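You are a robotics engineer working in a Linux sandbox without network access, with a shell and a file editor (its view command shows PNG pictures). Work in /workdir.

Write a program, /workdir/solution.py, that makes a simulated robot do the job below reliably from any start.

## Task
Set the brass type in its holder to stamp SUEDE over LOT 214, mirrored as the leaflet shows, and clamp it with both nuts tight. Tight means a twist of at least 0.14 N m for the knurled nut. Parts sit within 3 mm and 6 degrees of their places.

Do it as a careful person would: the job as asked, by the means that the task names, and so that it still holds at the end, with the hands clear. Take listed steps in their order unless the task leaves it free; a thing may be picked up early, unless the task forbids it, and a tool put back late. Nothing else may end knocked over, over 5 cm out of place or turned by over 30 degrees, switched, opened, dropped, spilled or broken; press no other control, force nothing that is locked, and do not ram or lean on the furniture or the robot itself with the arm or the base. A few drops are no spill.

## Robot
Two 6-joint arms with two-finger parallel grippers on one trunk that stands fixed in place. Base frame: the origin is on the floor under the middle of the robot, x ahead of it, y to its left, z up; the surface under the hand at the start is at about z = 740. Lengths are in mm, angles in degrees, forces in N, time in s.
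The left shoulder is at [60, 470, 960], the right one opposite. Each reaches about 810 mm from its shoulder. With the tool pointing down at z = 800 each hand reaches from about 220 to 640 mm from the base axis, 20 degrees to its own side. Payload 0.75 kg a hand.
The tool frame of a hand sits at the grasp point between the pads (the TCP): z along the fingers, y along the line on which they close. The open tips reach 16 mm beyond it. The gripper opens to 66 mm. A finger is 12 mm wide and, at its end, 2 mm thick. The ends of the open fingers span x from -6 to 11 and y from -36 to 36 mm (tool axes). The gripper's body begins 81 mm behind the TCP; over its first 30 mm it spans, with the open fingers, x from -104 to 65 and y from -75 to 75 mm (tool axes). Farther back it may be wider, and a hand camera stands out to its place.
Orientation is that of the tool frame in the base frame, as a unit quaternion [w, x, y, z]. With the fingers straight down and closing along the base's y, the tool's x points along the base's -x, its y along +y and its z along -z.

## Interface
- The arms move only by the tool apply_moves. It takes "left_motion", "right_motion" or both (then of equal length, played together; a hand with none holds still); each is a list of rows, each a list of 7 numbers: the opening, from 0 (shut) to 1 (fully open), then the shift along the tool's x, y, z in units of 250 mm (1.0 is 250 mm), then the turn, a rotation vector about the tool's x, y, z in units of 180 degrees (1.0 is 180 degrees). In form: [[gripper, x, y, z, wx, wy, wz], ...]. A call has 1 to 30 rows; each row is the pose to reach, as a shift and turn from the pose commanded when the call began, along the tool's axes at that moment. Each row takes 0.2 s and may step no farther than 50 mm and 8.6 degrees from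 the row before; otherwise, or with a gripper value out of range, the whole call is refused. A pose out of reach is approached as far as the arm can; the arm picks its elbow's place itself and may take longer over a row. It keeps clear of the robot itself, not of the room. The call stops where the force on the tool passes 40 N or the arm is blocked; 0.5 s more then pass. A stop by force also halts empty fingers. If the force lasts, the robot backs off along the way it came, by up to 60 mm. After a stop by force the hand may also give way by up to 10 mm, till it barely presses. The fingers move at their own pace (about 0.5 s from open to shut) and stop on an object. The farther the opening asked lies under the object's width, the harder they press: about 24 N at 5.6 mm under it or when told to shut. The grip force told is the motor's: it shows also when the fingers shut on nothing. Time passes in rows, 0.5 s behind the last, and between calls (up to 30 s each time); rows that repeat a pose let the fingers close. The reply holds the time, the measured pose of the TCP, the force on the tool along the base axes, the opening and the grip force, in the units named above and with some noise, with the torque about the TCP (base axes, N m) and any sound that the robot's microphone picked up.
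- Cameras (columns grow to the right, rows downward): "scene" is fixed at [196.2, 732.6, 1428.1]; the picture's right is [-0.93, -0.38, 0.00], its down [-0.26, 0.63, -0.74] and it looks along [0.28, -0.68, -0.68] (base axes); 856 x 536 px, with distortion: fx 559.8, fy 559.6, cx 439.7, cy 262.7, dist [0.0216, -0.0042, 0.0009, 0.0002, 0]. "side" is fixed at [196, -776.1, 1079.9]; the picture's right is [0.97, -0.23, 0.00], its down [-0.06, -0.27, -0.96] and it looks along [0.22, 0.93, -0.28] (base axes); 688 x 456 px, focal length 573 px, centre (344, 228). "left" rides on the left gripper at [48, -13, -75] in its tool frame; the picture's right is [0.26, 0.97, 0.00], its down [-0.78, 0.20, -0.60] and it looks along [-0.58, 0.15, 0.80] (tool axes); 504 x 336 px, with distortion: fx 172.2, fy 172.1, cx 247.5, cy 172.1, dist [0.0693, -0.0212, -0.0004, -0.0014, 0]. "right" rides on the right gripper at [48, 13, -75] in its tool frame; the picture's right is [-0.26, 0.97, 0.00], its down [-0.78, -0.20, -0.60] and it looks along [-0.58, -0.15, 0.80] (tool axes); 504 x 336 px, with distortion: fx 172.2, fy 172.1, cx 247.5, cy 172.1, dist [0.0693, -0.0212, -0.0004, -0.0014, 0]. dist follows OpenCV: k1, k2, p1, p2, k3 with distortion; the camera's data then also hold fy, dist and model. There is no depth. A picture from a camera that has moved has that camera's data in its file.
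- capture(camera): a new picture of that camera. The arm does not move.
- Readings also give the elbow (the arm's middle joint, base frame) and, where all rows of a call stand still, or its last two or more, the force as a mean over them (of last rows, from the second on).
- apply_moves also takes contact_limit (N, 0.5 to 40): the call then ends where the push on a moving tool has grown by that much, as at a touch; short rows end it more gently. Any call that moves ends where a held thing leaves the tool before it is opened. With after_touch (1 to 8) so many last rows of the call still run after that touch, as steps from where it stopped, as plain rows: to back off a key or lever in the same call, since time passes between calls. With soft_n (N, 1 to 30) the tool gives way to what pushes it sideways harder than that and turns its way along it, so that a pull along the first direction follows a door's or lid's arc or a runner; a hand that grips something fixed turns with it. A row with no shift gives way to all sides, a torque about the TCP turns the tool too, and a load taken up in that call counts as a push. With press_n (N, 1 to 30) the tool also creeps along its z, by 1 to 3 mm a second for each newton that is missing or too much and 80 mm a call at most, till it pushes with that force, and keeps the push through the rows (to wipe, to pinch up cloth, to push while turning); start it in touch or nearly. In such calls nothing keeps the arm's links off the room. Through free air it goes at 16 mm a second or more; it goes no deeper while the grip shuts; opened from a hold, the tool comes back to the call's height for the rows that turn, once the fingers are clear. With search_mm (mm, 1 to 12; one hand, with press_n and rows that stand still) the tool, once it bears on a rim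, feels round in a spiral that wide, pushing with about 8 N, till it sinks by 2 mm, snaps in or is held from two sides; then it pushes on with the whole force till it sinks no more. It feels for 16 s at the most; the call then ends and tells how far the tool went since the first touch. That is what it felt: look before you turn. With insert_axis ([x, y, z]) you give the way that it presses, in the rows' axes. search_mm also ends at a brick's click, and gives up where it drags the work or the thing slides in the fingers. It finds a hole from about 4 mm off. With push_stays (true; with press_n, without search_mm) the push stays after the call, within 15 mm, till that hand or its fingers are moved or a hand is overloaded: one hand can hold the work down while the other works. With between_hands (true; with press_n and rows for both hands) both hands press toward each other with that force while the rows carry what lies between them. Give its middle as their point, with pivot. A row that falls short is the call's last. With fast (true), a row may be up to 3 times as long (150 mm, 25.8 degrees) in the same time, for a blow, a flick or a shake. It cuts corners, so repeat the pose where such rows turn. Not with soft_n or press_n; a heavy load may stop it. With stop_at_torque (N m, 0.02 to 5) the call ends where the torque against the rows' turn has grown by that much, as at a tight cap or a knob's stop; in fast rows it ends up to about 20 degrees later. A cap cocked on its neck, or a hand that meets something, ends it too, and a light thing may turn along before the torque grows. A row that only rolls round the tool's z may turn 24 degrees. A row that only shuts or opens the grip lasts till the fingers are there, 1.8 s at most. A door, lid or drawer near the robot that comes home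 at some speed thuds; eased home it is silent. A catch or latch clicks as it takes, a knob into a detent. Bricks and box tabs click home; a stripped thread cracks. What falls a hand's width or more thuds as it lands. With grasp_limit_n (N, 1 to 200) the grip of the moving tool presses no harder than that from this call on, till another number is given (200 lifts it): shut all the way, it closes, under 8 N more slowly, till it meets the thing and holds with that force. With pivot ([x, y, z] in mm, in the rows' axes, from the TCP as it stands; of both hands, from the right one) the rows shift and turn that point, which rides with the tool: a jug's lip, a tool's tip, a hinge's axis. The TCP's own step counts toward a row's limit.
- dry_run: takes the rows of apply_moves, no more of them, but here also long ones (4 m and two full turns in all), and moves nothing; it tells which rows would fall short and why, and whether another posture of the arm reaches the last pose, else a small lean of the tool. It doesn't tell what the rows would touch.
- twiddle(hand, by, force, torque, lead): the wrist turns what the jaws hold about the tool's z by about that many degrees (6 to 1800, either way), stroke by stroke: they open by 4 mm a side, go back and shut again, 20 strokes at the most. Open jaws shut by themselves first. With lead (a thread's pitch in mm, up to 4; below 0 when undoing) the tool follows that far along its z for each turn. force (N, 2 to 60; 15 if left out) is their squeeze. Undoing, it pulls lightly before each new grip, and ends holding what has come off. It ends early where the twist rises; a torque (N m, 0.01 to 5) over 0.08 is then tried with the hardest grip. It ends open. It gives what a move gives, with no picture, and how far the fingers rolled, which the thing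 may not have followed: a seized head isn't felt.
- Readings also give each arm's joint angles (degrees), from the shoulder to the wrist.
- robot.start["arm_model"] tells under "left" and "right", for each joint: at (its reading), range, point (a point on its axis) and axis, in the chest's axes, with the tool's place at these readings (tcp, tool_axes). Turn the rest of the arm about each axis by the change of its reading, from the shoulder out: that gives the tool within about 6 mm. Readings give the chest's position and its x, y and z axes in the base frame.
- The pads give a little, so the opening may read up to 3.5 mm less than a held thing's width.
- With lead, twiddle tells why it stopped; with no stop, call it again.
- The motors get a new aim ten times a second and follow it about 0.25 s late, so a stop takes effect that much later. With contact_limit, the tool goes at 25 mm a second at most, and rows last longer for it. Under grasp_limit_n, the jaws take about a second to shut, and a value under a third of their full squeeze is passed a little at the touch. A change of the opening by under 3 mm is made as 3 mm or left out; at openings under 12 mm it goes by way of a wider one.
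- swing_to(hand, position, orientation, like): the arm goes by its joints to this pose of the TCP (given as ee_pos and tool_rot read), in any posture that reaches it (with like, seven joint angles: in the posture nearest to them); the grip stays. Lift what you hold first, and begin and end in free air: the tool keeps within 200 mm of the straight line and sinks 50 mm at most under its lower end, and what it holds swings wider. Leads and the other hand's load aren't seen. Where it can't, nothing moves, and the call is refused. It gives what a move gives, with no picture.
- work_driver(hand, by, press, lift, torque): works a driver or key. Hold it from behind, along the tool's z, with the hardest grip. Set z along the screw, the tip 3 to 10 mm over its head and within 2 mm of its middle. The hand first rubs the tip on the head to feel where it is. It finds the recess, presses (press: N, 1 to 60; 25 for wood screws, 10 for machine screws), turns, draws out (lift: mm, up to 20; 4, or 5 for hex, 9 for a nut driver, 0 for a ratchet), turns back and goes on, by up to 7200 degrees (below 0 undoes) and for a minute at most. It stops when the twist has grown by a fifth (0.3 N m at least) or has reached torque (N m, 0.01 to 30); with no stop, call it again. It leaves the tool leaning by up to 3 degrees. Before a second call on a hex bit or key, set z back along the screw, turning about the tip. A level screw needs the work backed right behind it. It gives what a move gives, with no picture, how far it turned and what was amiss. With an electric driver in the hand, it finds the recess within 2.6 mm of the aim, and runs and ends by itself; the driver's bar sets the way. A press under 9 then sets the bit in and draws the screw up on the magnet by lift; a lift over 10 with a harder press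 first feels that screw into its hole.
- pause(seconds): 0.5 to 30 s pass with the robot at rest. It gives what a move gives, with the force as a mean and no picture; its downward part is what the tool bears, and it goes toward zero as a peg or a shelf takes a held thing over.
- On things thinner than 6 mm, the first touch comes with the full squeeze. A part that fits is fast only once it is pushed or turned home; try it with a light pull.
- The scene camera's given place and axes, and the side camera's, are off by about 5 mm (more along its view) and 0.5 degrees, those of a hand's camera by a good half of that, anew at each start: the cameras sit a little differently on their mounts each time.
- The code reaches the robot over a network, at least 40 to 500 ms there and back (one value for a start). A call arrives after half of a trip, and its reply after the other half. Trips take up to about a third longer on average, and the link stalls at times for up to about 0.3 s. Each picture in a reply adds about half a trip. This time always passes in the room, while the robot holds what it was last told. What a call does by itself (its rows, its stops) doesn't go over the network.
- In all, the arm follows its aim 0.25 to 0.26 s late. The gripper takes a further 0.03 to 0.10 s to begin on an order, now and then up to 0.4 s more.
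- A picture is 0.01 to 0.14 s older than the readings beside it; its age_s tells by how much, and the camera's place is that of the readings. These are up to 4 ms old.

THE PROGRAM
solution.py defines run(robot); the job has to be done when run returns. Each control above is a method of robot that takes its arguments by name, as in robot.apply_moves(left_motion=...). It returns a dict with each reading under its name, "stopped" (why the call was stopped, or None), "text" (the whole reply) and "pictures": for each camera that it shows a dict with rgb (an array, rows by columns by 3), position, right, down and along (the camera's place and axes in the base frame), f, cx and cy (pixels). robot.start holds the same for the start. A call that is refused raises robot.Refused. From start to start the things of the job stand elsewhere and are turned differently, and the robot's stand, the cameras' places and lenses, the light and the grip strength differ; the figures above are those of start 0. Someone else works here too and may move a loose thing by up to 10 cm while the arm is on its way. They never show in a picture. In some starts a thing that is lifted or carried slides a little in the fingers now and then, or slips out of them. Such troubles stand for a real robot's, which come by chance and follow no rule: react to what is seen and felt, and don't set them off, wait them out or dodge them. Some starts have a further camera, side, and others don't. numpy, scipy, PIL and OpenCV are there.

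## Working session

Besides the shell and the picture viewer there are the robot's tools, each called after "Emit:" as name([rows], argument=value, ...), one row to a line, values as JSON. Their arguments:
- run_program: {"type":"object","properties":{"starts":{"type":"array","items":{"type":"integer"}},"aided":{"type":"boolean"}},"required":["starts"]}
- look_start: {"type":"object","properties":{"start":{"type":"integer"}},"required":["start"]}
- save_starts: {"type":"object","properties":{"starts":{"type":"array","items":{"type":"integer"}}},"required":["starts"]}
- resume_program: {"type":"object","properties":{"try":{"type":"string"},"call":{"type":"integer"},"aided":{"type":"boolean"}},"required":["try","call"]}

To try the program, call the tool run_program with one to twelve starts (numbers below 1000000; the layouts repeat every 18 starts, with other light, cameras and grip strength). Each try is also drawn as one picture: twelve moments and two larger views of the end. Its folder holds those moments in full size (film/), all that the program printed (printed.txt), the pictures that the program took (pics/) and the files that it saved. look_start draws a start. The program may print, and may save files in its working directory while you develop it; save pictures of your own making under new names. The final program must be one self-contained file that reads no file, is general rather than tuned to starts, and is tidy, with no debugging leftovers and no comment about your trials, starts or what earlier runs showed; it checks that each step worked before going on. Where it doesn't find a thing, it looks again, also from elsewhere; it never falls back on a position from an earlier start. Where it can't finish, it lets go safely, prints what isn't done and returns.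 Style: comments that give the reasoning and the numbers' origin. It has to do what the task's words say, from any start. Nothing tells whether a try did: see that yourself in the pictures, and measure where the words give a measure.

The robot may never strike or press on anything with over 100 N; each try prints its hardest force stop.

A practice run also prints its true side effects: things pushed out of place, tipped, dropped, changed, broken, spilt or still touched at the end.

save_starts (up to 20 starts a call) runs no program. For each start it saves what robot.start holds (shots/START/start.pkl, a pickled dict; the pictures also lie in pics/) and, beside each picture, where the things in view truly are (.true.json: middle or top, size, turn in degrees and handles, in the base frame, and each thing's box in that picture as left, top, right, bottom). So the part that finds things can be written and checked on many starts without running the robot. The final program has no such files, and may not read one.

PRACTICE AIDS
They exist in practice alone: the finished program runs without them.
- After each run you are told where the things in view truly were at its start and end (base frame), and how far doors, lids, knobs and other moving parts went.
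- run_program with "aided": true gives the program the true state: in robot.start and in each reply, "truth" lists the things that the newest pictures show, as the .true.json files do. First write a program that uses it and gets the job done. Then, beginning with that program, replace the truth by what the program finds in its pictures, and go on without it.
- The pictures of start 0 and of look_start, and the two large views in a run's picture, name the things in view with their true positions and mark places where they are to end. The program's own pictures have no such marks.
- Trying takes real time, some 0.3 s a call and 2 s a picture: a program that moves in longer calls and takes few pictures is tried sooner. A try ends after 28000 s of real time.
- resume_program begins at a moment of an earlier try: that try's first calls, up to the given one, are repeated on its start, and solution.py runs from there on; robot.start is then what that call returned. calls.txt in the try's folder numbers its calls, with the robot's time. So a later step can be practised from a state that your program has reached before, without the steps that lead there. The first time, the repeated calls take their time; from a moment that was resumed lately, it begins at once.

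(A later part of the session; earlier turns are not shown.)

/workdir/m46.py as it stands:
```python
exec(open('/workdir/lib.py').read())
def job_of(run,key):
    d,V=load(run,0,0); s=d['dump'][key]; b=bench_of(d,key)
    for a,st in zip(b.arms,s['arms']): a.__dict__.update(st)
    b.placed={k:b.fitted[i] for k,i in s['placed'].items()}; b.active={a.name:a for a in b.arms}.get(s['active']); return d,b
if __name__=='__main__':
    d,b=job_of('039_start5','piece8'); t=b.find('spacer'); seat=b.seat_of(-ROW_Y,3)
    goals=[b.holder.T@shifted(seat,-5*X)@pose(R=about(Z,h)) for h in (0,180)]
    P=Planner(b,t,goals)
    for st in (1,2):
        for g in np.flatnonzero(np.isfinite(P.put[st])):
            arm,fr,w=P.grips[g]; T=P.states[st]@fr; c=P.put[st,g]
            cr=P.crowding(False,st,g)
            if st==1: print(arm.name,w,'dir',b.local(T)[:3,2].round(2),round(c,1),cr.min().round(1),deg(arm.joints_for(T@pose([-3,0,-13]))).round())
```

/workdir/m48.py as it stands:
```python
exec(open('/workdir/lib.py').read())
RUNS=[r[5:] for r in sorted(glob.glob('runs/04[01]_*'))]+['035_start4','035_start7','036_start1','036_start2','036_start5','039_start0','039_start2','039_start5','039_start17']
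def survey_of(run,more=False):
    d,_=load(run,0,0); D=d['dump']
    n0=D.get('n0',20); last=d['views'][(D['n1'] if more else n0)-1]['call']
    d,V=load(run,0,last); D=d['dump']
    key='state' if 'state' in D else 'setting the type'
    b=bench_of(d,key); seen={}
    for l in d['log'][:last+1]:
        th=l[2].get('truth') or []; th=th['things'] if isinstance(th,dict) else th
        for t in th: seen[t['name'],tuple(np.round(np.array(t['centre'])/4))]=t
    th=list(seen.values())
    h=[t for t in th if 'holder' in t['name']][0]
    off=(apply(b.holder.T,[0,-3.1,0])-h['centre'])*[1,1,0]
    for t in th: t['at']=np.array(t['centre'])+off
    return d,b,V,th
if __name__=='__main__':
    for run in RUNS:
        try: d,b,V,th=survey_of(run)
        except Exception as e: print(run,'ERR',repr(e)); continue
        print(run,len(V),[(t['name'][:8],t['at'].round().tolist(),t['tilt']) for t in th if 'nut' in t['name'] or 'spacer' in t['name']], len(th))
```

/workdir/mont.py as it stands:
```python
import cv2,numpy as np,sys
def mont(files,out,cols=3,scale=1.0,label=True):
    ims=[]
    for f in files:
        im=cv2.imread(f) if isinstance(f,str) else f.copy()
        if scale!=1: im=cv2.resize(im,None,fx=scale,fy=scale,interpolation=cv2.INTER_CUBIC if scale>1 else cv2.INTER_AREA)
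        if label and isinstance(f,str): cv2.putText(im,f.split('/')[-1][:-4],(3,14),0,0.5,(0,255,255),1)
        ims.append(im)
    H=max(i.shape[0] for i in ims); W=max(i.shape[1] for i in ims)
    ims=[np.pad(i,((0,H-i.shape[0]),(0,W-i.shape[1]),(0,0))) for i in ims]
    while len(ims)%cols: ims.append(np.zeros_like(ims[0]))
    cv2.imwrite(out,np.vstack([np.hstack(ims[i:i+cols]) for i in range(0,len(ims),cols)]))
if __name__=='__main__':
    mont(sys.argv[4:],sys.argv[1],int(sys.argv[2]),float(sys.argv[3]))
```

```bash
cd /workdir && cat src/65_plan.py src/70_handle.py
```

```text
# ---------------------------------------------------------------- planning how to move a thing

LEANS = np.arange(0, 360, 7.5)      # the directions of approach about a line of closing
APPROACH, RELEASE = 12.0, 7.0       # how much wider than a thing the fingers come and go
EXTRA_MOVE = 3.0                    # the cost of a move; a lean of 30 degrees costs 1
# Places of the fingertips against the middle of a pinch: to the side of it, and past it.
FINGERTIPS = np.array(list(itertools.product(PAD_X / 2 * np.arange(-3, 4), (0,), (4.5, 3.2, 2, 0.5, -1))))
LOOSE_HOLD = (FINGERTIPS[:, 0] / 8) ** 2 + ((4.5 - FINGERTIPS[:, 2]) / 6) ** 2


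def bar_pinches(along, most_roll):
    """Across the bar. Up to the 13 degrees of its section's diagonal, it stays as the pads meet it."""
    lines = [about(X, roll) @ Y * s for roll in range(-most_roll, most_roll + 1, 5) for s in (1, -1)]
    return [(line, along * X, abs(line) @ [0, BAR_WIDTH, BAR_HEIGHT], 20 * abs(line[2])) for line in lines]


def pinches(thing):
    """Where the pads may take a thing: line of closing, middle (in its own axes), width, cost."""
    if thing.name == "nut":
        return [(about(Z, a) @ Y, 0 * Z, NUT, 0) for a in range(0, 360, 20)]
    if thing.name == "bar":
        return bar_pinches(0, 10)
    (foot, body), top = thing.shape.parts, 10 if thing.name == "spacer" else FACE
    middle, width = Z * (body.z0 + body.z1) / 2, 2 * body.outline[1, 0] + 0.4
    holds = [(Y, middle, BODY, 0), (X, middle, width, 0)]
    if tilt(thing.T) > 60:          # a pad on the face is a last resort
        holds.append((Z, Z * (foot.z0 + top) / 2, top - foot.z0, 9))
    return [(s * line, *rest) for line, *rest in holds for s in (1, -1)]


def rough_pinches(thing):
    """Askew or off the middle: good enough to bring a thing nearer, but not to fit it."""
    if thing.name == "bar":
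        return [hold for along in (0, 35, -35) for hold in bar_pinches(along, 30)]
    up, corners, holds = thing.T[2, :3], thing.shape.parts[-1].corners, []
    spins = (0,) if thing.name == "nut" else (-28, -14, 0, 14, 28)
    for (line, middle, width, cost), spin, roll in itertools.product(pinches(thing), spins, (-24, -12, 0, 12, 24)):
        skew = about(up, spin) @ about(unit(np.cross(up, line)), roll) @ line
        holds.append((skew, middle, width + np.ptp(corners @ skew) - np.ptp(corners @ line),
                      cost + (spin / 20) ** 2 + (roll / 12) ** 2))
    return holds


def from_above(line):
    """The tool's axes for closing along a line, with the fingers as steep as they can be."""
    side = X if abs(line[2]) == 1 else unit(np.cross(Z, line))
    return np.array([side, line, np.cross(side, line)]).T


class Move(NamedTuple):
    """An arm takes a thing at the tool pose `grasp` and brings it to `target`."""

    arm: Arm
    grasp: np.ndarray       # in the thing's axes, like the pinch's line and middle
    line: np.ndarray
    middle: np.ndarray
    width: float
    target: np.ndarray
    rest: np.ndarray        # where the thing comes to rest from there
    final: bool
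    rough: bool = False


class Planner:
    """The cheapest chain of moves that takes a thing to one of its goals.

    Far places can be reached only with a leaning hand, and a piece that lies on its side must
    be stood up, so a thing may have to be put down on a free spot and taken anew. The states
    are its present pose, the goals and a set of such resting poses; a grip joins two states if
    it is within reach at both. Clearances are checked only along the best chain.
    """

    def __init__(self, bench, thing, holds, goals, rests=(), lean_cost=1.0):
        self.bench, self.thing = bench, thing
        self.states = np.array([thing.T, *goals, *rests])
        self.final = np.isin(np.arange(len(self.states)), 1 + np.arange(len(goals)))
        self.grips = [(arm, pose(middle, from_above(line) @ about(Y, lean)), width, cost)
                      for arm in bench.arms for line, middle, width, cost in holds for lean in LEANS]
        self.frames = np.array([grip[1] for grip in self.grips])
        self.checked = {}

        level = self.costs()
        self.take = level + [cost + 0.2 * (arm is not bench.active) for arm, _, _, cost in self.grips]
        self.put, self.tip = level.copy(), np.zeros(level.shape)
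        # Put down tipped about the line of closing, it falls onto its base, if that leaves
        # 8 degrees to toppling. The tool then stands as for a neighbouring lean.
        size = np.ptp(thing.shape.corners, axis=0)
        limit = deg(np.arctan2(np.where(abs(self.frames[:, 1, 1]) > 0.5, size[0], size[1]), size[2])) - 8
        for steps in () if thing.name == "bar" else range(-6, 7):
            cost = np.roll(level.reshape(-1, len(LEANS)), -steps, 1).reshape(level.shape) + abs(steps) / 2
            better = (cost < self.put) & (abs(steps) * LEANS[1] <= limit) & ~self.final[:, None]
            self.tip[better], self.put[better] = steps * LEANS[1], cost[better]
        self.put[0] = np.inf
        self.put[self.final] *= lean_cost
        if not goals:                   # it is only to be stood up, anywhere
            self.final[1:] = self.states[1:, 2, 2] > 0.99

    def costs(self):
        """For each state and grip: the tool's lean, the nearness of limits and of the table's
        edge, and a stretched elbow, with which the arm scatters most."""
        T = self.states[:, None] @ (self.frames @ pose([-PAD_X, 0, 3 - TIP]))
        cost = np.full(T.shape[:2], np.inf)
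        for arm in self.bench.arms:
            steep = (T[..., 2, 2] < -np.cos(rad(53))) & [grip[0] is arm for grip in self.grips]
            low = T[steep]
            slack = arm.slack(np.array([low, pose(45 * Z) @ low, low @ pose(-45 * Z)])).min(0)
            palm = (low[:, 2, :3] @ PALM_CORNERS.T).min(1) + low[:, 2, 3] - MAT_Z
            lean = deg(np.arccos(-low[:, 2, 2].clip(-1, 1)))
            stretch = ramp(deg(arm.joints_for(low)[:, 2]), 65, 29)
            cost[steep] = np.where((slack > 0) & (palm > 7), (lean / 30) ** 2 + ramp(slack, 10, 0)
                                   + 2 * ramp(palm, 25, 7) + 2 * stretch ** 2, np.inf)
        return cost + ramp(self.states[:, :1, 3] - self.bench.layout.low[0], EDGE_ZONE, 0) ** 2

    def to_go(self):
        """The cost from each state to a goal, and from holding each grip; by value iteration."""
        to_go = np.where(self.final, 0, np.inf)
        for _ in range(5):
            holding = (self.put + to_go[:, None]).min(0)
            to_go = np.where(self.final, 0, (self.take + holding).min(1) + EXTRA_MOVE)
        return to_go, holding

    def best_chain(self):
        """(from, grip, to) for each move; empty if there is none."""
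        to_go, holding = self.to_go()
        chain, state = [], 0
        while np.isfinite(to_go[0]) and not self.final[state]:
            grip = np.argmin(self.take[state] + holding)
            chain.append((state, grip, np.argmin(self.put[:, grip] + to_go)))
            state = chain[-1][2]
        return chain

    def target(self, state, grip):
        T, corners = self.states[state], self.thing.shape.corners
        R = about((T @ self.frames[grip])[:3, 1], self.tip[state, grip]) @ T[:3, :3]
        lift = (corners @ T[2, :3]).min() - (corners @ R[2]).min()
        if self.thing.name == "bar":    # held askew, it has one finger under it
            lift += BAR_WIDTH * abs(self.frames[grip][2, 1])
        return pose(T[:3, 3] + lift * Z, R)

    def grasps(self, grip):
        """The tool's poses in the thing's axes for each of the fingertips' places."""
        frame = self.frames[grip]
        grasps = frame @ [pose(place - [PAD_X, 0, TIP]) for place in FINGERTIPS]
        if self.thing.name == "bar":
            # No finger fits between bar and type, so the tips go no deeper than its underside.
            # Held off its middle it droops, so what touches it is centred.
            pads = apply(grasps[0], finger_points(self.grips[grip][2], range(12))[:, :, ::2].reshape(2, -1, 3))
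            deeper = frame[:3, 2] * (pads[..., 2].min(1).max() + BAR_HEIGHT / 2 - 0.3) / -frame[2, 2]
            touching = (pads + deeper)[abs(pads[..., 2] + deeper[2]) < BAR_HEIGHT / 2]
            grasps = pose(deeper + X * (frame[0, 3] - touching[:, 0].mean())) @ grasps
        return grasps

    def crowding(self, taking, state, grip):
        """What each place of the fingertips costs at one end of a move; the best is charged once."""
        if (taking, state, grip) not in self.checked:
            width, grasps = self.grips[grip][2], self.grasps(grip)
            poses = (self.states[state] if taking else self.target(state, grip)) @ grasps
            wide = width + (APPROACH if taking else RELEASE)
            if self.thing.name == "bar":
                usable = (FINGERTIPS[:, 0] == 0) & (FINGERTIPS[:, 2] > 3)
            elif self.thing.name == "nut":          # on the wrist's axis
                usable = (FINGERTIPS[:, 0] == PAD_X) & (FINGERTIPS[:, 2] > 0)
            else:                                   # off the piece's own foot
                fingers = finger_points(width + 3, range(0, 24, 2)).reshape(-1, 3)
                usable = np.array([self.thing.shape.distance(apply(T, fingers)).min() > 1.4 for T in grasps])
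            room = np.where(usable, 20.0, 0)
            # The open hand comes and goes along its fingers, the loaded one straight up and down.
            for height, (way, gap) in itertools.product((0, 7, 18, 35), ((-poses[0, :3, 2], wide), (Z, width - 1))):
                if (room > 0.6).any():
                    raised = pose(way * height) @ poses[room > 0.6]
                    room[room > 0.6] = np.minimum(room[room > 0.6], self.bench.room(raised, gap, [self.thing]))
            cost = np.where(room > 0.6, 2 * ramp(room, 3, 0) ** 2, np.inf) + LOOSE_HOLD
            (self.take if taking else self.put)[state, grip] += max(cost.min() - 0.3, 0)
            self.checked[taking, state, grip] = cost
        return self.checked[taking, state, grip]

    def first_move(self):
        """None if there is no way."""
        while len(self.checked) < 1500:
            chain, known = self.best_chain(), len(self.checked)
            if not chain:
                break
            costs = [self.crowding(True, start, grip) + self.crowding(False, end, grip)
                     for start, grip, end in chain]
            blocked = [link for link, cost in zip(chain, costs) if np.isinf(cost.min())]
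            if len(self.checked) == known and blocked:      # each end is free, but not for one hold
                self.put[blocked[0][2], blocked[0][1]] = np.inf
            elif len(self.checked) == known:
                _, grip, end = chain[0]
                arm, frame, width, _ = self.grips[grip]
                return Move(arm, self.grasps(grip)[costs[0].argmin()], frame[:3, 1], frame[:3, 3], width,
                            self.target(end, grip), self.states[end], self.final[end])
        return None


# ---------------------------------------------------------------- taking and putting down

class Handler(Bench):
    """Moves loose things, checking by picture and by the fingers' gap at each step."""

    def screened(self, view, subject):
        """The view without the load and the small things that may stand before the subject."""
        things = [thing for thing in self.loose + self.fitted if thing is not subject]
        if subject.name not in ("holder", "bar"):
            things = [thing for thing in things if thing.name != "bar"
                      and norm(thing.at - view.eye) < norm(subject.at - view.eye)]
        if self.held:
            things.append(self.held.moved(view.arm.tool))
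        return view.without([solid for thing in things for solid in thing.solids])

    def confirm(self, view, thing):
        """Sharpens a thing's pose from a close picture, and reads a type that has been stood up."""
        views = [self.screened(view, thing)]
        level = abs(wrap(tilt(thing.T), 360 if thing.kind == "type" else 180)) < 3
        if thing.kind == "type" and level:
            unread = thing.name == "type"
            seen = read_face(views, thing.T, (-10, 0, 10) + (170, 180, 190) * unread, FLAT)
            T, there = seen.T, seen.score > 0.85 if unread else seen.score > 0.8 and seen.name == thing.name
            score = seen.score  # DEV
            if there:
                thing.name, thing.shape = seen.name, seen.shape
        else:
            # From one start alone, a piece's outline may lock onto a neighbouring parallel edge.
            # But the bar, or a nut seen edge on, would match any straight edge near it.
            steps = (0,) if thing.name == "bar" or (thing.name == "nut" and not level) else (0, -7, 7)
            fits = [refine(views, thing.shape, shifted(thing.T, [x, y, 0]),
                           FLAT if level else (3, 3, 0.3, 2, 2, 6), axes=np.eye(3))
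                    for x, y in itertools.product(steps, repeat=2)]
            T, score = max(fits, key=lambda fit: fit[1] - 0.005 * norm((fit[0] - thing.T)[:3, 3]))
            there = score > 0.58 or (score > 0.25 and looks_like(views, Thing(thing.name, T, thing.shape)))
        say('  confirm', thing.name, (T - thing.T)[:3, 3], round(score, 2), there, truth_miss(self, thing.name, T))  # DEV
        if thing.name == "bar":         # this one view hardly shows where it lies lengthwise
            slid = (inv(thing.T) @ T)[0, 3]
            T, there = T @ pose(-slid * X), there and abs(slid) < 2.5
        if not there:
            raise Lost(thing)
        thing.T = T

    def grasp(self, thing, move):
        """Shuts the fingers on a thing and returns its pose in the tool frame; None, with the
        hand still open, if it lies otherwise than planned."""
        arm, planned = move.arm, thing.T
        self.travel(arm, self.hover(arm, thing.T @ move.grasp @ pose(-30 * Z)), move.width + APPROACH)
        self.confirm(arm.look(), thing)
        if norm((thing.T - planned)[:3, 3]) > 3 or angle(thing.T, planned) > 4 and thing.kind != "nut":
            return None
        if thing.kind == "nut":         # its turn about its own axis means nothing
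            thing.T = pose(thing.at, planned[:3, :3])
        goal = thing.T @ move.grasp
        arm.approach(goal @ pose(-2 * Z), -30 * goal[:3, 2], learning=0.5)
        if norm((arm.tool - goal)[:3, 3]) > 8:
            raise Lost(thing)
        arm.settle(goal, -6 * goal[:3, 2], 1.2, 0.7 if thing.name == "bar" else 1.2)
        arm.grip(0)
        say('  grasp', thing.name, arm.name, 'lean', round(180 - tilt(arm.tool)), 'width', move.width, 'gap', arm.gap, 'final', move.final, (inv(goal) @ arm.tool)[:3, 3])  # DEV
        if not (2 if move.rough else move.width - 4.5) < arm.gap < move.width + 1.5:
            raise Lost(thing)

        # The pads centre the thing and turn it flat to them.
        T = inv(arm.tool) @ thing.T
        R = turn(np.cross(T[:3, :3] @ move.line, Y))
        T = pose(PAD_X * X + TIP * Z, R) @ pose(-PAD_X * X - TIP * Z) @ T
        return shifted(T, -apply(T, move.middle)[1] * Y)

    def plan(self, thing, goals, lean_cost=1.0):
        """The next move toward one of the goals; with none, toward standing anywhere."""
        ups = [Z, -Z] if thing.name == "nut" or tilt(thing.T) > 135 else [Z]
        if thing.name not in ("nut", "bar") and tilt(thing.T) > 20:
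            side = resting_ups(thing.shape)[2]
            ups += [X, -X, side, side * [1, -1, 1]]
        rests = np.reshape(self.resting_poses(thing, ups), (-1, 4, 4))
        planner = Planner(self, thing, pinches(thing), goals, rests, lean_cost)
        move = planner.first_move()
        if move:
            return move
        # No square grip can take it: it is first hauled, lying as it does, to a better place.
        up = max(ups, key=lambda up: up @ thing.T[2, :3])
        to_go = np.where(rests[:, 2, :3] @ up > 0.99, planner.to_go()[0][1 + len(goals):], np.inf)
        best = [rests[k] for k in np.argsort(to_go)[:50] if np.isfinite(to_go[k])]
        move = best and Planner(self, thing, rough_pinches(thing), best).first_move()
        if move:
            return move._replace(final=False, rough=True)
        raise Lost(thing, "cannot be taken where it lies")

    def fetch(self, thing, goals, lean_cost=1.0):
        """Brings a thing into the hand, in a grip that suits one of its goals; returns that move."""
        for _ in range(8):
            move = self.plan(thing, goals, lean_cost)
            T = self.grasp(thing, move)
            if T is not None:
                self.loose.remove(thing)
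                self.held, self.origin, self.slid = Thing(thing.name, T, thing.shape), move.arm.tool, 0
                self.travel_z = TRAVEL_Z
                if not move.rough and not self.check_load(move.arm.look(), lifted=False):
                    raise Trouble(f"the {thing.name} has moved as the fingers shut")
                self.lift()
                if move.final:
                    return move
                thing = self.put_down(move)
        raise Trouble(f"the {thing.name} does not come to lie well")

    def check_load(self, view, lifted=True):
        """Measures the load's place in the fingers; False if it is not found there.

        This view can hardly tell sideways from downward. So a picture before the lift settles
        the one, and later pictures show how far the load has slid down.
        """
        tool, held = view.arm.tool, self.held
        if view.arm.gap < 6:
            raise Trouble(f"the {held.name} has slipped or turned in the fingers")
        axes, before = from_above(tool[:3, 1]), tool @ held.T

        def fit(freedom, slide=0, reaches=(6, 5, 4, 3, 2, 2)):
            return refine([view], held.shape, shifted(before, -slide * Z), freedom, reaches, axes)

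        if held.name == "bar":          # it may droop, and nothing shows a shift along it
            T, score = fit((0.02, 0.7, 0.5, 3, 8, 1), reaches=(9, 6, 5, 4, 3, 2, 2))
        else:
            T, score = fit((1, 0.1, 0.2, 0.5, 0.3, 0.5))
            if lifted:
                fits = [fit((0.03, 0.1, 2, 0.5, 0.3, 0.5), slide) for slide in (0, 3, 6)]
                slid = max(fits, key=lambda found: found[1] + 0.1 * (found is fits[0]))
                say('  slide', np.array([[(before - f[0])[2, 3], f[1]] for f in fits]).ravel(), round(score, 2))  # DEV
                if (before - slid[0])[2, 3] > 1.8 and slid[1] > score - 0.1:
                    T, score = slid
        say('  load', held.name, (T - before)[:3, 3] @ axes, deg(turn_of((inv(tool) @ T)[:3, :3] @ held.T[:3, :3].T)), round(score, 2), 'gap', view.arm.gap, truth_miss(self, held.name, T))  # DEV
        view.meta['load'] = held.name, held.T  # DEV
        if not lifted:                  # polished sides that mirror the mat show few edges
            held.score = score
        if score < min(0.25, 0.6 * held.score) or norm((T - before)[:3, 3]) > 4.5:
            return False
        held.T = inv(tool) @ T
        held.T[1, 3] = np.clip(held.T[1, 3], -0.25, 0.25)       # the pads centre it, but for the camera's error
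        self.slid += (before - T)[2, 3]
        return True

    def let_go(self):
        """Opens the hand and draws it back. Returns the load, if any, as it was let go."""
        arm = self.active
        if not arm:
            return None
        if arm.opening == 0:
            arm.grip(arm.gap + RELEASE + 1)
        thing, self.held = self.held and self.held.moved(arm.tool), None
        back = arm.tool @ pose(-30 * Z)
        if arm.slack(back) > -4 and self.room(back, arm.gap) > min(self.room(arm.tool, arm.gap), 3):
            arm.nudge(back, 10)
        self.rise(learning=0)
        return thing

    def lower(self, goal):
        """Sets the load down, aiming a little too low so that it surely touches."""
        arm = self.active
        arm.approach(shifted(goal, -1.5 * Z), 12 * Z)
        if (arm.tool - goal)[2, 3] > 1.5:
            arm.nudge(shifted(arm.tool, -3 * Z))

    def put_down(self, move):
        arm = move.arm
        self.travel(arm, self.hover(arm, move.target @ inv(self.held.T), arm.gap))
        if not move.rough:              # else it may well have turned in the pads
            self.check_load(arm.look())
        self.lower(move.target @ inv(self.held.T))
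        thing = self.let_go()
        # If it was tipped, it has fallen over the edge on which it stood.
        heights = thing.corners[:, 2]
        edge = thing.shape.corners[heights < heights.min() + 3].mean(0)
        xy = (apply(thing.T, edge) - move.rest[:3, :3] @ edge)[:2]
        thing.T = pose([*xy, move.rest[2, 3]], move.rest[:3, :3])
        self.loose.append(thing)
        self.confirm(arm.look(), thing)
        return thing

    def check_holder(self, views):
        """Follows the holder, which may have shifted, and all that is in it."""
        views = [self.screened(view, self.holder) for view in views]
        T, score = refine(views, self.holder.shape, self.holder.T, FLAT)
        say('  holder', (T - self.holder.T)[:2, 3], round(yaw(T @ inv(self.holder.T)), 2), round(score, 2), [view.located is not None for view in views])  # DEV
        if score < 0.25:
            raise Lost(self.holder)
        self.move_holder(T)

    def recover(self):
        """Brings the hand into free air, open and empty; a load goes back to where it was taken."""
        arm = self.active
        if not arm:
            return
        if self.held and arm.gap > 2 and arm.opening == 0:
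            self.rise(learning=0)
            arm.resync()
            self.travel(arm, self.hover(arm, self.origin, arm.gap))
            self.lower(shifted(self.origin, Z))
        if self.held:
            self.astray.append(self.held.moved(arm.tool))
        self.let_go()
        arm.resync()

    def stand_back(self):
        self.recover()
        self.use(None)

    def insist(self, step, *details):
        """Runs a step again after each trouble, having looked anew for what went astray."""
        trouble = None
        for _ in range(8):
            try:
                if trouble:
                    self.recover()
                while self.astray:
                    self.search(self.astray.pop())
                return step(*details)
            except (Trouble, self.robot.Refused) as error:
                say('TROUBLE', error)  # DEV
                trouble = str(error)
                if isinstance(error, Lost):
                    self.astray.append(error.thing)
        raise Trouble(trouble)
```

```bash
cd /workdir && cat src/80_job.py
```

```text
# ---------------------------------------------------------------- the job

# The leaflet's two lines, with the red stripe toward the setter: each is set from right to left.
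LINES = {ROW_Y: ("S", "U", "E", "D", "E"), -ROW_Y: ("L", "O", "T", "spacer", "2", "1", "4")}
SYMMETRIC = ("O", "1", "spacer", "bar")         # the same after a half turn
GLYPH_TOP = 13 + FACE - POCKET_DEPTH            # heights over the holder's top
NUT_HOME, NUT_ON_TIP = BAR_HEIGHT + NUT_HEIGHT / 2, 16.3
PITCH = 1.0
# Over the 0.14 N m asked by the reading's friction and twice its scatter, and under the 0.3 at
# which a nut rolls out of the pads. Past its seat a nut takes 0.015 N m more for each degree.
TIGHT = 0.23
# Places to try in turn (mm) where a hole does not find its stud at once.
FEELING = [0 * Z] + [about(Z, 135 * k) @ X * (0.6 + 0.08 * k) for k in range(8)]


class Job(Handler):

    def __init__(self, robot):
        super().__init__(robot)
        self.placed = {}        # the thing last put at each place of the holder

    def at_place(self, place):
        thing = self.placed.get(place)
        return thing if thing in self.fitted else None

    def fit(self, place, thing):
        self.placed[place] = thing
        self.fitted.append(thing)
        return thing

    def local(self, T):
        return inv(self.holder.T) @ T

    def find(self, name):
        """A loose thing by its name. Type that lies with its face hidden is stood up and read."""
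        kind, searched = "type" if name in SORTS else name, False
        while not (things := [thing for thing in self.loose if thing.name == name]):
            unread = [thing for thing in self.loose if thing.name == kind]
            if unread:
                likeliest = min(unread, key=lambda thing: abs(np.ptp(thing.shape.corners[:, 0]) - WIDTH[name]))
                self.put_down(self.fetch(likeliest, []))
            elif searched:
                raise Trouble(f"no {name} was found")
            else:
                searched = True
                self.search_everywhere(kind)
        return min(things, key=lambda thing: self.holder.beside(thing.at[:2]) > 0)      # first off the holder

    # ---- a load over its seat, which is a pose in the holder's axes

    def tool_for(self, seat, shift):
        return self.holder.T @ shifted(seat, shift) @ inv(self.held.T)

    def offset(self, seat):
        return (self.local(self.active.tool @ self.held.T) - seat)[:3, 3]

    def bring(self, thing, goals, aside=0, lean_cost=1.0):
        """Carries a thing to above one of the goals, or to that far aside; returns that goal."""
        if thing.name in SYMMETRIC:
            goals = [goal @ pose(R=about(Z, half)) for goal in goals for half in (0, 180)]
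        goal = self.local(self.fetch(thing, [self.holder.T @ goal for goal in goals], lean_cost).target)
        arm = self.active
        self.travel(arm, self.hover(arm, self.tool_for(goal, aside), arm.gap))
        self.check_both()
        return goal

    def check_both(self):
        view = self.active.look()
        if not self.check_load(view):
            raise Trouble(f"the {self.held.name} does not sit well in the fingers")
        self.check_holder([view])

    def look_over(self, seat, shift):
        """A last look at load and holder from nearly the final posture, where the arm's errors
        are the same."""
        arm = self.active
        goal = self.tool_for(seat, shift)
        arm.approach(goal, Z * max((arm.tool - goal)[2, 3] - 4, 7), learning=0.5)
        self.check_both()

    # ---- the type

    @staticmethod
    def seat_of(y, index):
        """The rows are 1.4 mm shorter than their pockets; each piece is pushed to the right."""
        *before, name = LINES[y][:index + 1]
        x = POCKET_END - sum(WIDTH[other] for other in before) - WIDTH[name] / 2
        return pose([x, y, -POCKET_DEPTH - SHAPES[name].corners[:, 2].min()])

    def clear_holder(self, y, index):
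        """Takes off what has fallen onto the holder, and what stands in the row after a gap."""
        for thing in filter(None, (self.at_place((y, later)) for later in range(index, len(LINES[y])))):
            self.fitted.remove(thing)
            self.loose.append(thing)
        while strays := [thing for thing in self.loose
                         if thing.name != "bar" and self.holder.beside(thing.at[:2]) < 0]:
            self.put_down(self.fetch(min(strays, key=lambda thing: self.local(thing.T)[0, 3]), []))

    def set_piece(self, y, index):
        """A piece comes down 6 mm clear of its neighbour and is then slid up to it. The last one
        has no such room: it closes up the row while over the rim, and slides down the neighbour."""
        self.clear_holder(y, index)
        name, seat, outward = LINES[y][index], self.seat_of(y, index), np.sign(y) * Y
        last = index == len(LINES[y]) - 1
        short = index and (self.local(self.at_place((y, index - 1)).T) - self.seat_of(y, index - 1))[0, 3]
        clear = (min(short, 0) - 6) * X
        goal = self.bring(self.find(name), [shifted(seat, 4.5 * Z if last else clear + X)], clear if last else -X)
        seat, arm = pose(seat[:3, 3], goal[:3, :3]), self.active
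        along = self.holder.T[:3, 0] * last
        down = along / 3 - Z

        for tries, across in enumerate(2 * (0.1, 0.7, -0.5, 0.1, 1.3, -1.1)):
            if tries % 3 == 0:
                self.look_over(seat, clear + (POCKET_DEPTH + 4) * Z)
            shift = across * outward + ((0.7 + 0.3 * tries) * X if last else clear)
            over = self.tool_for(seat, shift + (POCKET_DEPTH + 2) * Z)
            arm.settle(over, -6 * down, 0.6 if last else 0.8, 1.2, against=along)
            start = self.offset(seat)  # DEV
            arm.nudge(shifted(over, 8 * down))
            say('  over', start, 'down', self.offset(seat), 'trim', arm.trim)  # DEV
            if self.offset(seat)[2] < POCKET_DEPTH - 2.5:
                break
        else:
            raise Trouble(f"the {name} does not go into its pocket")
        # Onto the floor, up to its neighbour, and out to the wall to leave the bar the most room.
        for depth in (1.5, 3.5):
            arm.nudge(self.tool_for(seat, 1.5 * X + 2 * outward - depth * Z))
            say('  slid', self.offset(seat))  # DEV
            if self.offset(seat)[2] < 1.5:
                break
        if self.offset(seat)[2] > POCKET_DEPTH - 2.5:
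            raise Trouble(f"the {name} does not stay in its pocket")
        short = min(self.offset(seat)[0], 0)
        self.fit((y, index), self.let_go()).T = self.holder.T @ shifted(seat, short * X)
        for earlier in range(index):
            thing = self.at_place((y, earlier))
            thing.T = pose(apply(self.holder.T, self.seat_of(y, earlier)[:3, 3]), thing.T[:3, :3])
        self.check_pieces([arm.look()], [(y, index)])

    def check_pieces(self, views, places):
        """Raises Lost for a piece that also further pictures do not show well seated."""
        self.check_holder(views)
        for place in places:
            thing, shown = self.at_place(place), views
            while not self.well_seated(shown, thing, self.seat_of(*place)):
                if len(shown) > len(views) + 2:
                    raise Lost(thing)
                shown = self.look_round(thing.at, 110, 1, shown)

    def well_seated(self, views, thing, seat):
        views = [self.screened(view, thing) for view in views]
        T, score = refine(views, thing.shape, thing.T, (2, 1, 1, 2, 2, 3))
        there = score > 0.15 if thing.name == "spacer" else glyph_match(views, thing.name, T) > 0.75
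        miss = self.local(T) @ inv(seat)
        say('  seated', thing.name, (self.local(T) - seat)[:3, 3], round(tilt(miss), 1), round(wrap(yaw(miss), 180), 1), round(score, 2), thing.name != 'spacer' and round(glyph_match(views, thing.name, T), 2), len(views))  # DEV
        # Until its row is closed up, a piece may stand some way short of its seat.
        if there and (abs((self.local(T) - seat)[:3, 3] + 3 * X) < [5.5, 1.8, 1.8]).all() and max(
                tilt(miss), abs(wrap(yaw(miss), 180))) < 5:
            thing.T = T
            return True
        return False

    def set_next_piece(self):
        """True when none is lacking and pictures from three sides show them all well seated."""
        places = [(y, index) for y, names in LINES.items() for index in range(len(names))]
        for place in places:
            if not self.at_place(place):
                say('PIECE', LINES[place[0]][place[1]]); checkpoint(self, f'piece{places.index(place)}')  # DEV
                self.set_piece(*place)
                return False
        self.check_pieces(self.look_round(self.holder.at, 120, 3), places)
        return True

    def set_type(self):
        if not any(self.insist(self.set_next_piece) for _ in range(40)):
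            raise Trouble("the type does not stay in its place")

    # ---- the bar

    def measure_bar(self, bar, guesses):
        """Fits the bar to two close pictures of each end, starting from the best of the guesses.
        Each is also tried further along, where one side of a hole passes for the other."""
        views = [view for x in (STUD_X, -STUD_X) for view in self.look_round(apply(bar.T, x * X), 110, 2)]
        screened = [self.screened(view, bar) for view in views]
        T, score = max((refine(screened, bar.shape, guess @ pose(along * X), (3, 3, 1, 2, 1, 3))
                        for guess in guesses for along in (0, -7, 7, -14, 14)), key=lambda fit: fit[1])
        say('  bar', apply(self.local(T), [[82, 0, 0], [-82, 0, 0]]).ravel(), round(score, 2), truth_miss(self, 'bar', T))  # DEV
        if score < 0.3:
            raise Lost(bar)
        bar.T = T
        if bar in self.fitted:
            self.check_holder(views)
            bar.T = T

    def drop_bar(self, bar):
        """The fingers have to stay above the glyphs, so the bar falls the last bit onto its studs."""
        self.measure_bar(bar, [bar.T])
        seat = self.bring(bar, [pose([0, 0, 32])])
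        arm = self.active
        points = np.vstack([finger_points(arm.gap + RELEASE, [0]).reshape(-1, 3), self.load_points()])
        lowest = apply(self.local(self.tool_for(seat, 0)), points)[:, 2].min()
        height = (GLYPH_TOP + 1.2 - lowest) * Z
        self.look_over(seat, height + 2 * Z)
        arm.settle(self.tool_for(seat, height), 6 * Z, 0.4, 0.7, hold=12)       # hold: let it creep first
        say('  drop from', self.offset(seat) + [0, 0, 32])  # DEV
        self.fit("bar", self.let_go())

    def guide_bar(self, bar, holes):
        """Takes the bar by its higher end, beyond the type, and feels it onto its studs."""
        high = np.argmax(holes[:, 2])
        lower = shifted(bar.T, -min(holes[high, 2] - BAR_HEIGHT, 8) * Z)
        move = Planner(self, bar, bar_pinches((68, -68)[high], 15), [lower]).first_move()
        if not move:
            raise Lost(bar, "cannot be taken by its end")
        arm, T = move.arm, self.grasp(bar, move)
        if T is None:
            return
        start = self.local(arm.tool)
        holes = apply(start @ T, [STUD_X * X, -STUD_X * X])
        span = holes[0] - holes[1]
        straight = pose(R=about(Z, -deg(np.arctan(span[1] / span[0])))) @ pose(-holes.mean(0) * [1, 1, 0])
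        fall = holes[high, 2] - BAR_HEIGHT / 2
        for shift in FEELING:
            over = self.holder.T @ shifted(straight @ start, shift + Z)
            arm.approach(over, 4 * Z)
            arm.nudge(shifted(over, -min(fall, 12) * Z))
            say('  guided', (self.local(arm.tool) - straight @ start)[:3, 3], fall)  # DEV
            if (start - self.local(arm.tool))[2, 3] > min(fall, 12) - 4:
                break
        self.let_go()

    def set_bar(self):
        if not self.at_place("bar"):
            bar = self.find("bar")
            if (abs(apply(self.local(bar.T), [STUD_X * X, -STUD_X * X])[:, :2]) < [STUD_X + 12, 8]).all():
                self.loose.remove(self.fit("bar", bar))     # it lies between the rows already
            else:
                self.drop_bar(bar)
        bar = self.at_place("bar")
        for _ in range(5):
            # Each end lies on the holder, on its stud's tip or on the type.
            heights = np.array([0, STUD_HEIGHT, GLYPH_TOP + 1]) + BAR_HEIGHT / 2
            self.measure_bar(bar, [self.holder.T @ pose([0, 0, (a + b) / 2], turn(Y * (b - a) / 2 / STUD_X))
                                   for a, b in itertools.product(heights, repeat=2)])
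            holes = apply(self.local(bar.T), [STUD_X * X, -STUD_X * X])
            self.travel_z = TRAVEL_Z
            if holes[:, 2].max() < BAR_HEIGHT / 2 + 3.5:        # the heights scatter by 1 mm
                return
            self.guide_bar(bar, holes)
        raise Trouble("the bar does not go down over its studs")

    # ---- the nuts

    def start_nut(self, x):
        """Sets a nut on the stud's tip, into whose chamfer it sinks by 2.5 mm, and turns it on."""
        seat = self.bring(self.find("nut"), [pose([x, 0, NUT_ON_TIP], about(Z, degrees) @ about(X, flip))
                                             for degrees in range(0, 360, 20) for flip in (0, 180)],
                          lean_cost=30)
        arm, landings, veer = self.active, [], 0 * Z
        for tries, shift in enumerate(FEELING):
            if tries % 3 == 0:
                self.look_over(seat, 6 * Z)
            # A stretched arm veers aside as it presses; the middle of that way is aimed.
            arm.settle(self.tool_for(seat, shift - veer / 2 + 4 * Z), 6 * Z, 0.4, 0.9)
            over = self.offset(seat)
            # Seen nearly along its axis, a nut may seem to have slid when it has not.
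            arm.nudge(self.tool_for(seat, shift - veer / 2 - (2 + self.slid) * Z))
            veer = veer + ((self.offset(seat) - over) * [1, 1, 0] - veer) / (tries + 1)
            say('  over', over, 'down', self.offset(seat))  # DEV
            landings.append(self.offset(seat)[2] + self.slid)
            if landings[-1] < max(1.1, max(landings) - 2):
                break
        else:
            raise Trouble("the nut does not find its stud")
        self.held = None
        nut = self.fit(x, Thing("nut", self.holder.T @ pose([x, 0, NUT_ON_TIP])))
        rolls = self.free_rolls(arm, arm.joints_for(arm.tool), nut)
        if rolls[0] - 10 < deg(arm.q[5]) < rolls[1]:
            arm.spin(rolls[1] - deg(arm.q[5]), stop_at_torque=0.2, touching=True)
        arm.grip(NUT + RELEASE + 1)

    def free_rolls(self, arm, q, nut):
        """The widest range of the wrist's roll in which the hand is clear and its pads stay
        within 7 degrees of upright."""
        rolls = np.arange(-160, 161, 4)
        poses = np.array([arm.tool_at(np.r_[q[:5], rad(roll)]) for roll in rolls])
        free = ((arm.slack(poses) > -3) & (abs(poses[:, 2, 1]) < np.sin(rad(7)))
                & (self.room(poses, NUT + RELEASE + 1, [nut, self.at_place("bar")]) > 1))
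        runs, _ = ndimage.label(free)
        widest = rolls[runs == np.argmax(np.bincount(runs, free))]
        return (widest[0], widest[-1]) if free.any() else (0, 0)

    def stroke_for(self, nut, arms):
        """The arm, the tool's pose at the start of a stroke and the stroke's length in degrees.
        The tool's axis goes through the nut, and leans as little as leaves the elbow well bent."""
        tips = finger_points(NUT, [0]).reshape(-1, 3)
        for lean, arm in sorted(itertools.product(range(33), arms),
                                key=lambda option: option[0] + 2.5 * (option[1] is not self.active)):
            outward = unit((nut.at - arm.shoulder) * [1, 1, 0])
            T = pose(nut.at, about(np.cross(outward, Z), lean) @ from_above(np.cross(Z, outward)))
            q = arm.joints_for(T @ pose((2 - TIP) * Z))
            if q[2] > rad(47) and (q[:5] > LOWEST[:5]).all() and (q[:5] < HIGHEST[:5]).all():
                first, last = self.free_rolls(arm, q, nut)
                if last - first > 15:
                    # The fingertips go down to the nut's underside, but stay 2 mm above the bar.
                    poses = [arm.tool_at(np.r_[q[:5], rad(roll)]) for roll in np.linspace(first, last, 9)]
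                    lowest = min(apply(self.local(T), tips)[:, 2].min() for T in poses)
                    deeper = min(lowest - BAR_HEIGHT - 2, NUT_HEIGHT / 2 - 3)
                    return arm, poses[0] @ pose(deeper * Z), last - first
        raise Trouble("the nut cannot be reached")

    def measure_nut(self, view, nut):
        """Its height over the holder, to about 0.5 mm."""
        self.check_holder([view])
        T, score = refine([view], nut.shape, nut.T, (0.3, 0.3, 2, 1, 1, 0.01))
        say('  nut', self.local(T)[:3, 3], round(score, 2), truth_miss(self, 'nut', T))  # DEV
        if score < 0.2 or not looks_like([view], nut):
            raise Lost(nut)
        return self.local(T)[2, 3]

    def tighten(self, arm, stroke):
        """Turns in small steps until the twist says tight (True) or the stroke is used up.

        Leaning pads also rub up and down the nut, which reads as up to 0.01 N m for each degree
        of lean; so they have to show a higher twist, over more steps.
        """
        lean = 180 - tilt(arm.tool)
        count = min(3 + int(lean / 3), 10)
        twists = [0] * count
        while stroke > 0:
            step = 2 if twists[-1] > 0.1 else 7
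            arm.spin(step)
            stroke -= step
            twists.append(arm.twist)
            if np.mean(twists[-count:]) > TIGHT + 0.002 * lean:
                say('  twists', np.array(twists[-12:]), arm.gap)  # DEV
                return True
        say('  twists', round(np.mean(twists[count:]), 2), round(max(twists), 2), arm.gap)  # DEV
        return False

    def turn_nut(self, x, rolled):
        """One stroke; returns its length in degrees, or 0 once the nut is tight."""
        if not self.at_place(x):
            self.start_nut(x)
        nut = self.at_place(x)
        arm, start, stroke = self.stroke_for(nut, self.arms)
        if arm is self.active and norm((arm.tool - start)[:3, 3]) < 9 and arm.tool[:3, 2] @ start[:3, 2] > 0.998:
            arm.nudge(arm.tool @ pose(-5 * Z), 3)
            arm.spin(deg(arm.joints_for(start) - arm.q)[5])
        else:
            self.let_go()
            self.travel(arm, self.hover(arm, start @ pose(-20 * Z)), NUT + RELEASE + 1)
            self.check_holder([arm.look()])
            arm.approach(self.stroke_for(nut, [arm])[1] @ pose(-4 * Z), -16 * start[:3, 2], learning=0.5)
        # Flush with the stud's tip, a nut looks too high; the turns so far tell better.
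        height = min(self.measure_nut(arm.look(), nut), self.local(nut.T)[2, 3] + 0.2)
        nut.T = self.holder.T @ pose([x, 0, max(height, NUT_HOME)])
        _, start, stroke = self.stroke_for(nut, [arm])
        arm.settle(start, -5 * start[:3, 2], 0.8, 1.0, hold=6)
        arm.grip(0)
        say('  stroke', arm.name, 'lean', round(180 - tilt(arm.tool)), stroke, 'gap', arm.gap, apply(self.local(arm.tool), TIP * Z) - x * X)  # DEV
        if not NUT - 4.5 < arm.gap < NUT + 1:
            raise Trouble("the fingers missed the nut")
        # Quickly while it is surely off the bar, then feeling for the twist.
        quick = np.clip((height - NUT_HOME - 0.9) / PITCH * 360, 0, stroke)
        if quick > 0:
            quick = arm.spin(quick, stop_at_torque=0.2, touching=True)
        tight = quick < stroke and self.tighten(arm, stroke - quick)
        arm.grip(NUT + RELEASE + 1)
        nut.T = self.holder.T @ pose([x, 0, max(height - stroke / 360 * PITCH, NUT_HOME)])
        if not (tight or rolled):
            return stroke
        if self.measure_nut(arm.look(), nut) > NUT_HOME + 1.5:
            raise Trouble("a nut binds before it meets the bar")
        self.let_go()
        return 0

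    def set_nut(self, x):
        """Weak pads may roll round a seated nut before the twist says tight. That too takes over
        0.2 N m, and it is certain once they have gone round twice with the nut down on the bar."""
        total = seated = 0
        while stroke := self.insist(self.turn_nut, x, seated > 720):
            total += stroke
            seated = (seated + stroke) * (self.local(self.placed[x].T)[2, 3] < NUT_HOME + 0.1)
            if total > 2 * 360 * (NUT_ON_TIP - NUT_HOME) / PITCH:
                raise Trouble("a nut does not get tight")


def run(robot):
    job = Job(robot)
    steps = [("finding the parts", lambda: job.insist(job.survey)),
             ("setting the type", job.set_type),
             ("laying on the bar", lambda: job.insist(job.set_bar)),
             ("tightening the first nut", lambda: job.set_nut(STUD_X)),
             ("tightening the second nut", lambda: job.set_nut(-STUD_X))]
    try:
        while steps:
            say('STEP', steps[0][0]); job.layout and checkpoint(job, steps[0][0])  # DEV
            steps[0][1]()
            steps.pop(0)
    except Trouble as trouble:
        print(f"Not done: {', '.join(name for name, _ in steps)} ({trouble}).")
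    job.astray.clear()
    try:
        job.insist(job.stand_back)
    except Trouble as trouble:
        print(f"The hand could not be taken clear ({trouble}).")
```

```bash
cd /workdir && cat m70.py; cat lib.py; cat m50.py; ls runs | tail -30; df -h /workdir | tail -1
```

```text
exec(open('/workdir/m46.py').read().split("if __name__")[0])
import re
for run in ('054_start42','052_start3','054_start53','054_start39','045_start6'):
    d,b=job_of(run,'laying on the bar'); c0=d['dump']['laying on the bar']['call']
    tr=[int(m[1]) for l in open(f'runs/{run}/say.txt') for m in [re.match(r'\[(\d+) \d+s\] TROUBLE',l)] if m and int(m[1])>c0 and ('bar' in l or 'held' in l)]
    for c in tr:
        _,V=load(run,c+1,c+14); V=V[:3]
        if len(V)<3: continue
        t0=time.time(); t=b.layout.find_bar(V); th=[u for v in V for u in d['log'][v.call][2]['truth'] if 'bar' in u['name']]
        u=th[-1]
        print(run,c, t and ((t.at-d['dump']['off']-u['centre']).round(1),round(wrap(yaw(t.T)-u['yaw'],180)),round(tilt(t.T)),u['tilt'],round(t.score,2)),round(time.time()-t0,1))
import glob,pickle,sys,json,time
for f in sorted(glob.glob('/workdir/src/[0-9]*.py')): exec(compile(open(f).read(),f,'exec'))
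from mont import mont
say=print; truth_miss=lambda *a:''; checkpoint=lambda *a:0
np.set_printoptions(precision=2,suppress=True,linewidth=170)
def load(run,a=0,b=1e9):
    f=sorted(glob.glob(f'/workdir/runs/{run}/log.pkl'))[-1]; d=pickle.load(open(f,'rb')); V=[]
    caps=[i for i,l in enumerate(d['log']) if l[0]=='capture']
    files=sorted(glob.glob(f[:-7]+'pics/*.png'),key=lambda s:int(s.split('/')[-1].split('_')[0])); files=dict(zip(caps[::-1],files[::-1]))
    for m in d['views']:
        if not a<=m['call']<=b: continue
        p=d['log'][m['call']][2]['pictures'][m['arm']]
        v=View(p if 'rgb' in p else dict(p,rgb=cv2.imread(files[m['call']])[...,::-1]),m['gains']); v.__dict__.update(m); v.tool=v.T@inv(v.cam); V.append(v.without(finger_solids(v.tool,v.gap)))
    return d,V
def bgr(a): return np.ascontiguousarray(np.clip(a,0,255).astype(np.uint8)[...,::-1])
def rect(v,T,x0,x1,y0,y1,s,img=None):
    """plane z=0 of frame T, x to the right, y up"""
    xs,ys=np.arange(x0,x1,s)+s/2,np.arange(y1,y0,-s)-s/2
    P=np.stack([*np.meshgrid(xs,ys),np.zeros((len(ys),len(xs)))],-1)
    return cv2.remap(v.rgb if img is None else img,v.pixels(apply(T,P)).astype(np.float32),None,cv2.INTER_CUBIC)
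def gridded(im,x0,x1,y0,y1,s,step=10,gam=1.0,lines=False):
    im=bgr(255*(np.clip(im,0,255)/255)**gam)
    for x in range(int(np.ceil(x0/step))*step,int(x1),step):
        u=int((x-x0)/s); cv2.line(im,(u,0),(u,im.shape[0] if lines else 14),(0,200,255) if x==0 else (0,200,0),1); cv2.putText(im,str(x),(u+1,10),0,.33,(0,0,255))
    for y in range(int(np.ceil(y0/step))*step,int(y1),step):
        u=int((y1-y)/s); cv2.line(im,(0,u),(im.shape[1] if lines else 14,u),(0,200,255) if y==0 else (0,200,0),1); cv2.putText(im,str(y),(0,u-1),0,.33,(0,0,255))
    return im
def stack(vs,T,x0,x1,y0,y1,s,pw=2):
    acc=0;W=0
    xs,ys=np.arange(x0,x1,s)+s/2,np.arange(y1,y0,-s)-s/2
    P=apply(T,np.stack([*np.meshgrid(xs,ys),np.zeros((len(ys),len(xs)))],-1))
    for v in vs:
        uv=v.pixels(P).astype(np.float32); d=v.eye-P; r=norm(d,axis=-1)
        w=v.sees(uv)*(np.maximum(d@T[:3,2],0)/r**2*100)**pw
        acc=acc+w[...,None]*cv2.remap(v.rgb,uv,None,cv2.INTER_CUBIC); W=W+w
    return (acc/(W[...,None]+1e-9)).astype(np.float32)
def facing(v,c,half=24,n=160):
    """virtual upright camera aimed at c"""
    d=unit(c-v.eye); r=unit(np.cross(d,Z)); u=np.cross(r,d)
    return rect(v,pose(c,np.array([r,u,-d]).T),-half,half,-half,half,2*half/n)
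def overlay(v,shape,T,half=22,n=220,gam=.7,c=None):
    c=T[:3,3] if c is None else c
    d=unit(c-v.eye); r=unit(np.cross(d,Z)); u=np.cross(r,d); F=pose(c,np.array([r,u,-d]).T)
    im=bgr(255*(np.clip(rect(v,F,-half,half,-half,half,2*half/n),0,255)/255)**gam)
    if shape is None: return im
    m=shape.marks[~shape.hides(shape.marks[:,:3],apply(inv(T),v.eye))]
    P=apply(inv(F)@T,m[:,:3]); e=apply(inv(F),v.eye); P=P[:,:2]*e[2]/(e[2]-P[:,2:])
    for x,y in P:
        i,j=int((half-y)*n/2/half),int((x+half)*n/2/half)
        if 0<=i<n and 0<=j<n: im[i,j]=(0,0,255) if n<200 else (0,255,0)
    return im
def groups(run):
    d,V=load(run); G={}
    for v in V:
        if v.tag: G.setdefault(tuple(v.tag[1]),[]).append(v)
    out=[]
    for t in d['dump']['truth']:
        c=np.array(t['centre'])+d['dump']['off']
        vs=[v for k in G for v in G[k] if v.tag[0]==t['name'] and norm(np.array(k)-c)<(3 if t['size'][0]<100 else 100)]
        out.append((t,c,vs))
    return out,V
def thing_of(t):
    if t is None: return None
    if t['name'] in SHAPES: return Thing(t['name'],t['T'],score=t['score'])
    parts=[Prism(*p) for p in t['parts']]
    return Thing(t['name'],t['T'],Shape(parts,[p.edges(5) if t['name']=='type' else p.edges(200) for p in parts]),t['score'])
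def bench_of(d,key='state',robot=None):
    s=d['dump'][key]
    class R: start=d['log'][0][2] if 'arm_model' in d['log'][0][2] and len(d['log'][0][2].get('pictures',()))>1 else pickle.load(open('/workdir/shots/0/start.pkl','rb'))
    b=Job(robot or R)
    for a,f,si in zip(b.arms,s['fits'],s['sight']): a.fit=f.copy(); a.sightings=list(si)
    L=b.layout=Layout.__new__(Layout); L.__dict__.update(s['layout']); L.fixtures=[thing_of(t) for t in L.fixtures]
    L.leaflet=L.fixtures[0]; L.boards=[t for t in L.fixtures if t.name=='board']
    b.holder,b.rest=(thing_of(s[k]) for k in ('holder','rest'))
    b.loose=[thing_of(t) for t in s['loose']]; b.fitted=[thing_of(t) for t in s['fitted']]
    return b
exec(open('/workdir/m48.py').read().split("if __"+"name__")[0])
for run in RUNS+['054_start42','054_start36','052_start6']:
    d,b,V,th=survey_of(run); L=b.layout
    plan=Plan(L.low-[30,80],L.high+[0,80],2.0); free=L.workspace(plan,45)
    for t in (b.holder,b.rest):
        if t: free&=t.beside(plan.xy)>5
    if not b.rest:
        bar=L.find_bar(V); free&=Thing('rest',bar.T).beside(plan.xy)>5
    free0=free.copy()
    for t in th:
        if 'brass' in t['name']: free&=norm(plan.xy-t['at'][:2],axis=-1)>18
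    P=lambda m,z:plan.painted(V,m,MAT_Z+z,L.leaflet)
    out=[run]
    for name,layers,fr,least in (('brass',[(P('gold',12)+P('brass',12))/2],free0,.1),('nut',[P('steel',z) for z in (7,17)],free,.15),('spacer',[P('grey',z) for z in (9,20,30)],free,.06)):
        sp=plan.spots(layers,fr,least)
        ks=[]
        for t in th:
            if name in t['name']:
                k=[i for i,xy in enumerate(sp) if norm(xy-t['at'][:2])<14]
                ks.append(k[0] if k else 99)
        out.append(f'{name} {sorted(ks)[-2:]} /{len(sp)}')
    print(' | '.join(out),flush=True)
043_start17
044_start17
045_start10
045_start3
045_start6
045_start8
046_start3
047_start3
048_start6
049_start3
050_start11
050_start12
050_start13
050_start9
051_start11
051_start14
051_start15
051_start16
051_start35
052_start3
052_start37
052_start38
052_start41
052_start6
053_start6
054_start23
054_start36
054_start39
054_start42
054_start53
/dev/vda        252G  6.7G   75G   9% /
```

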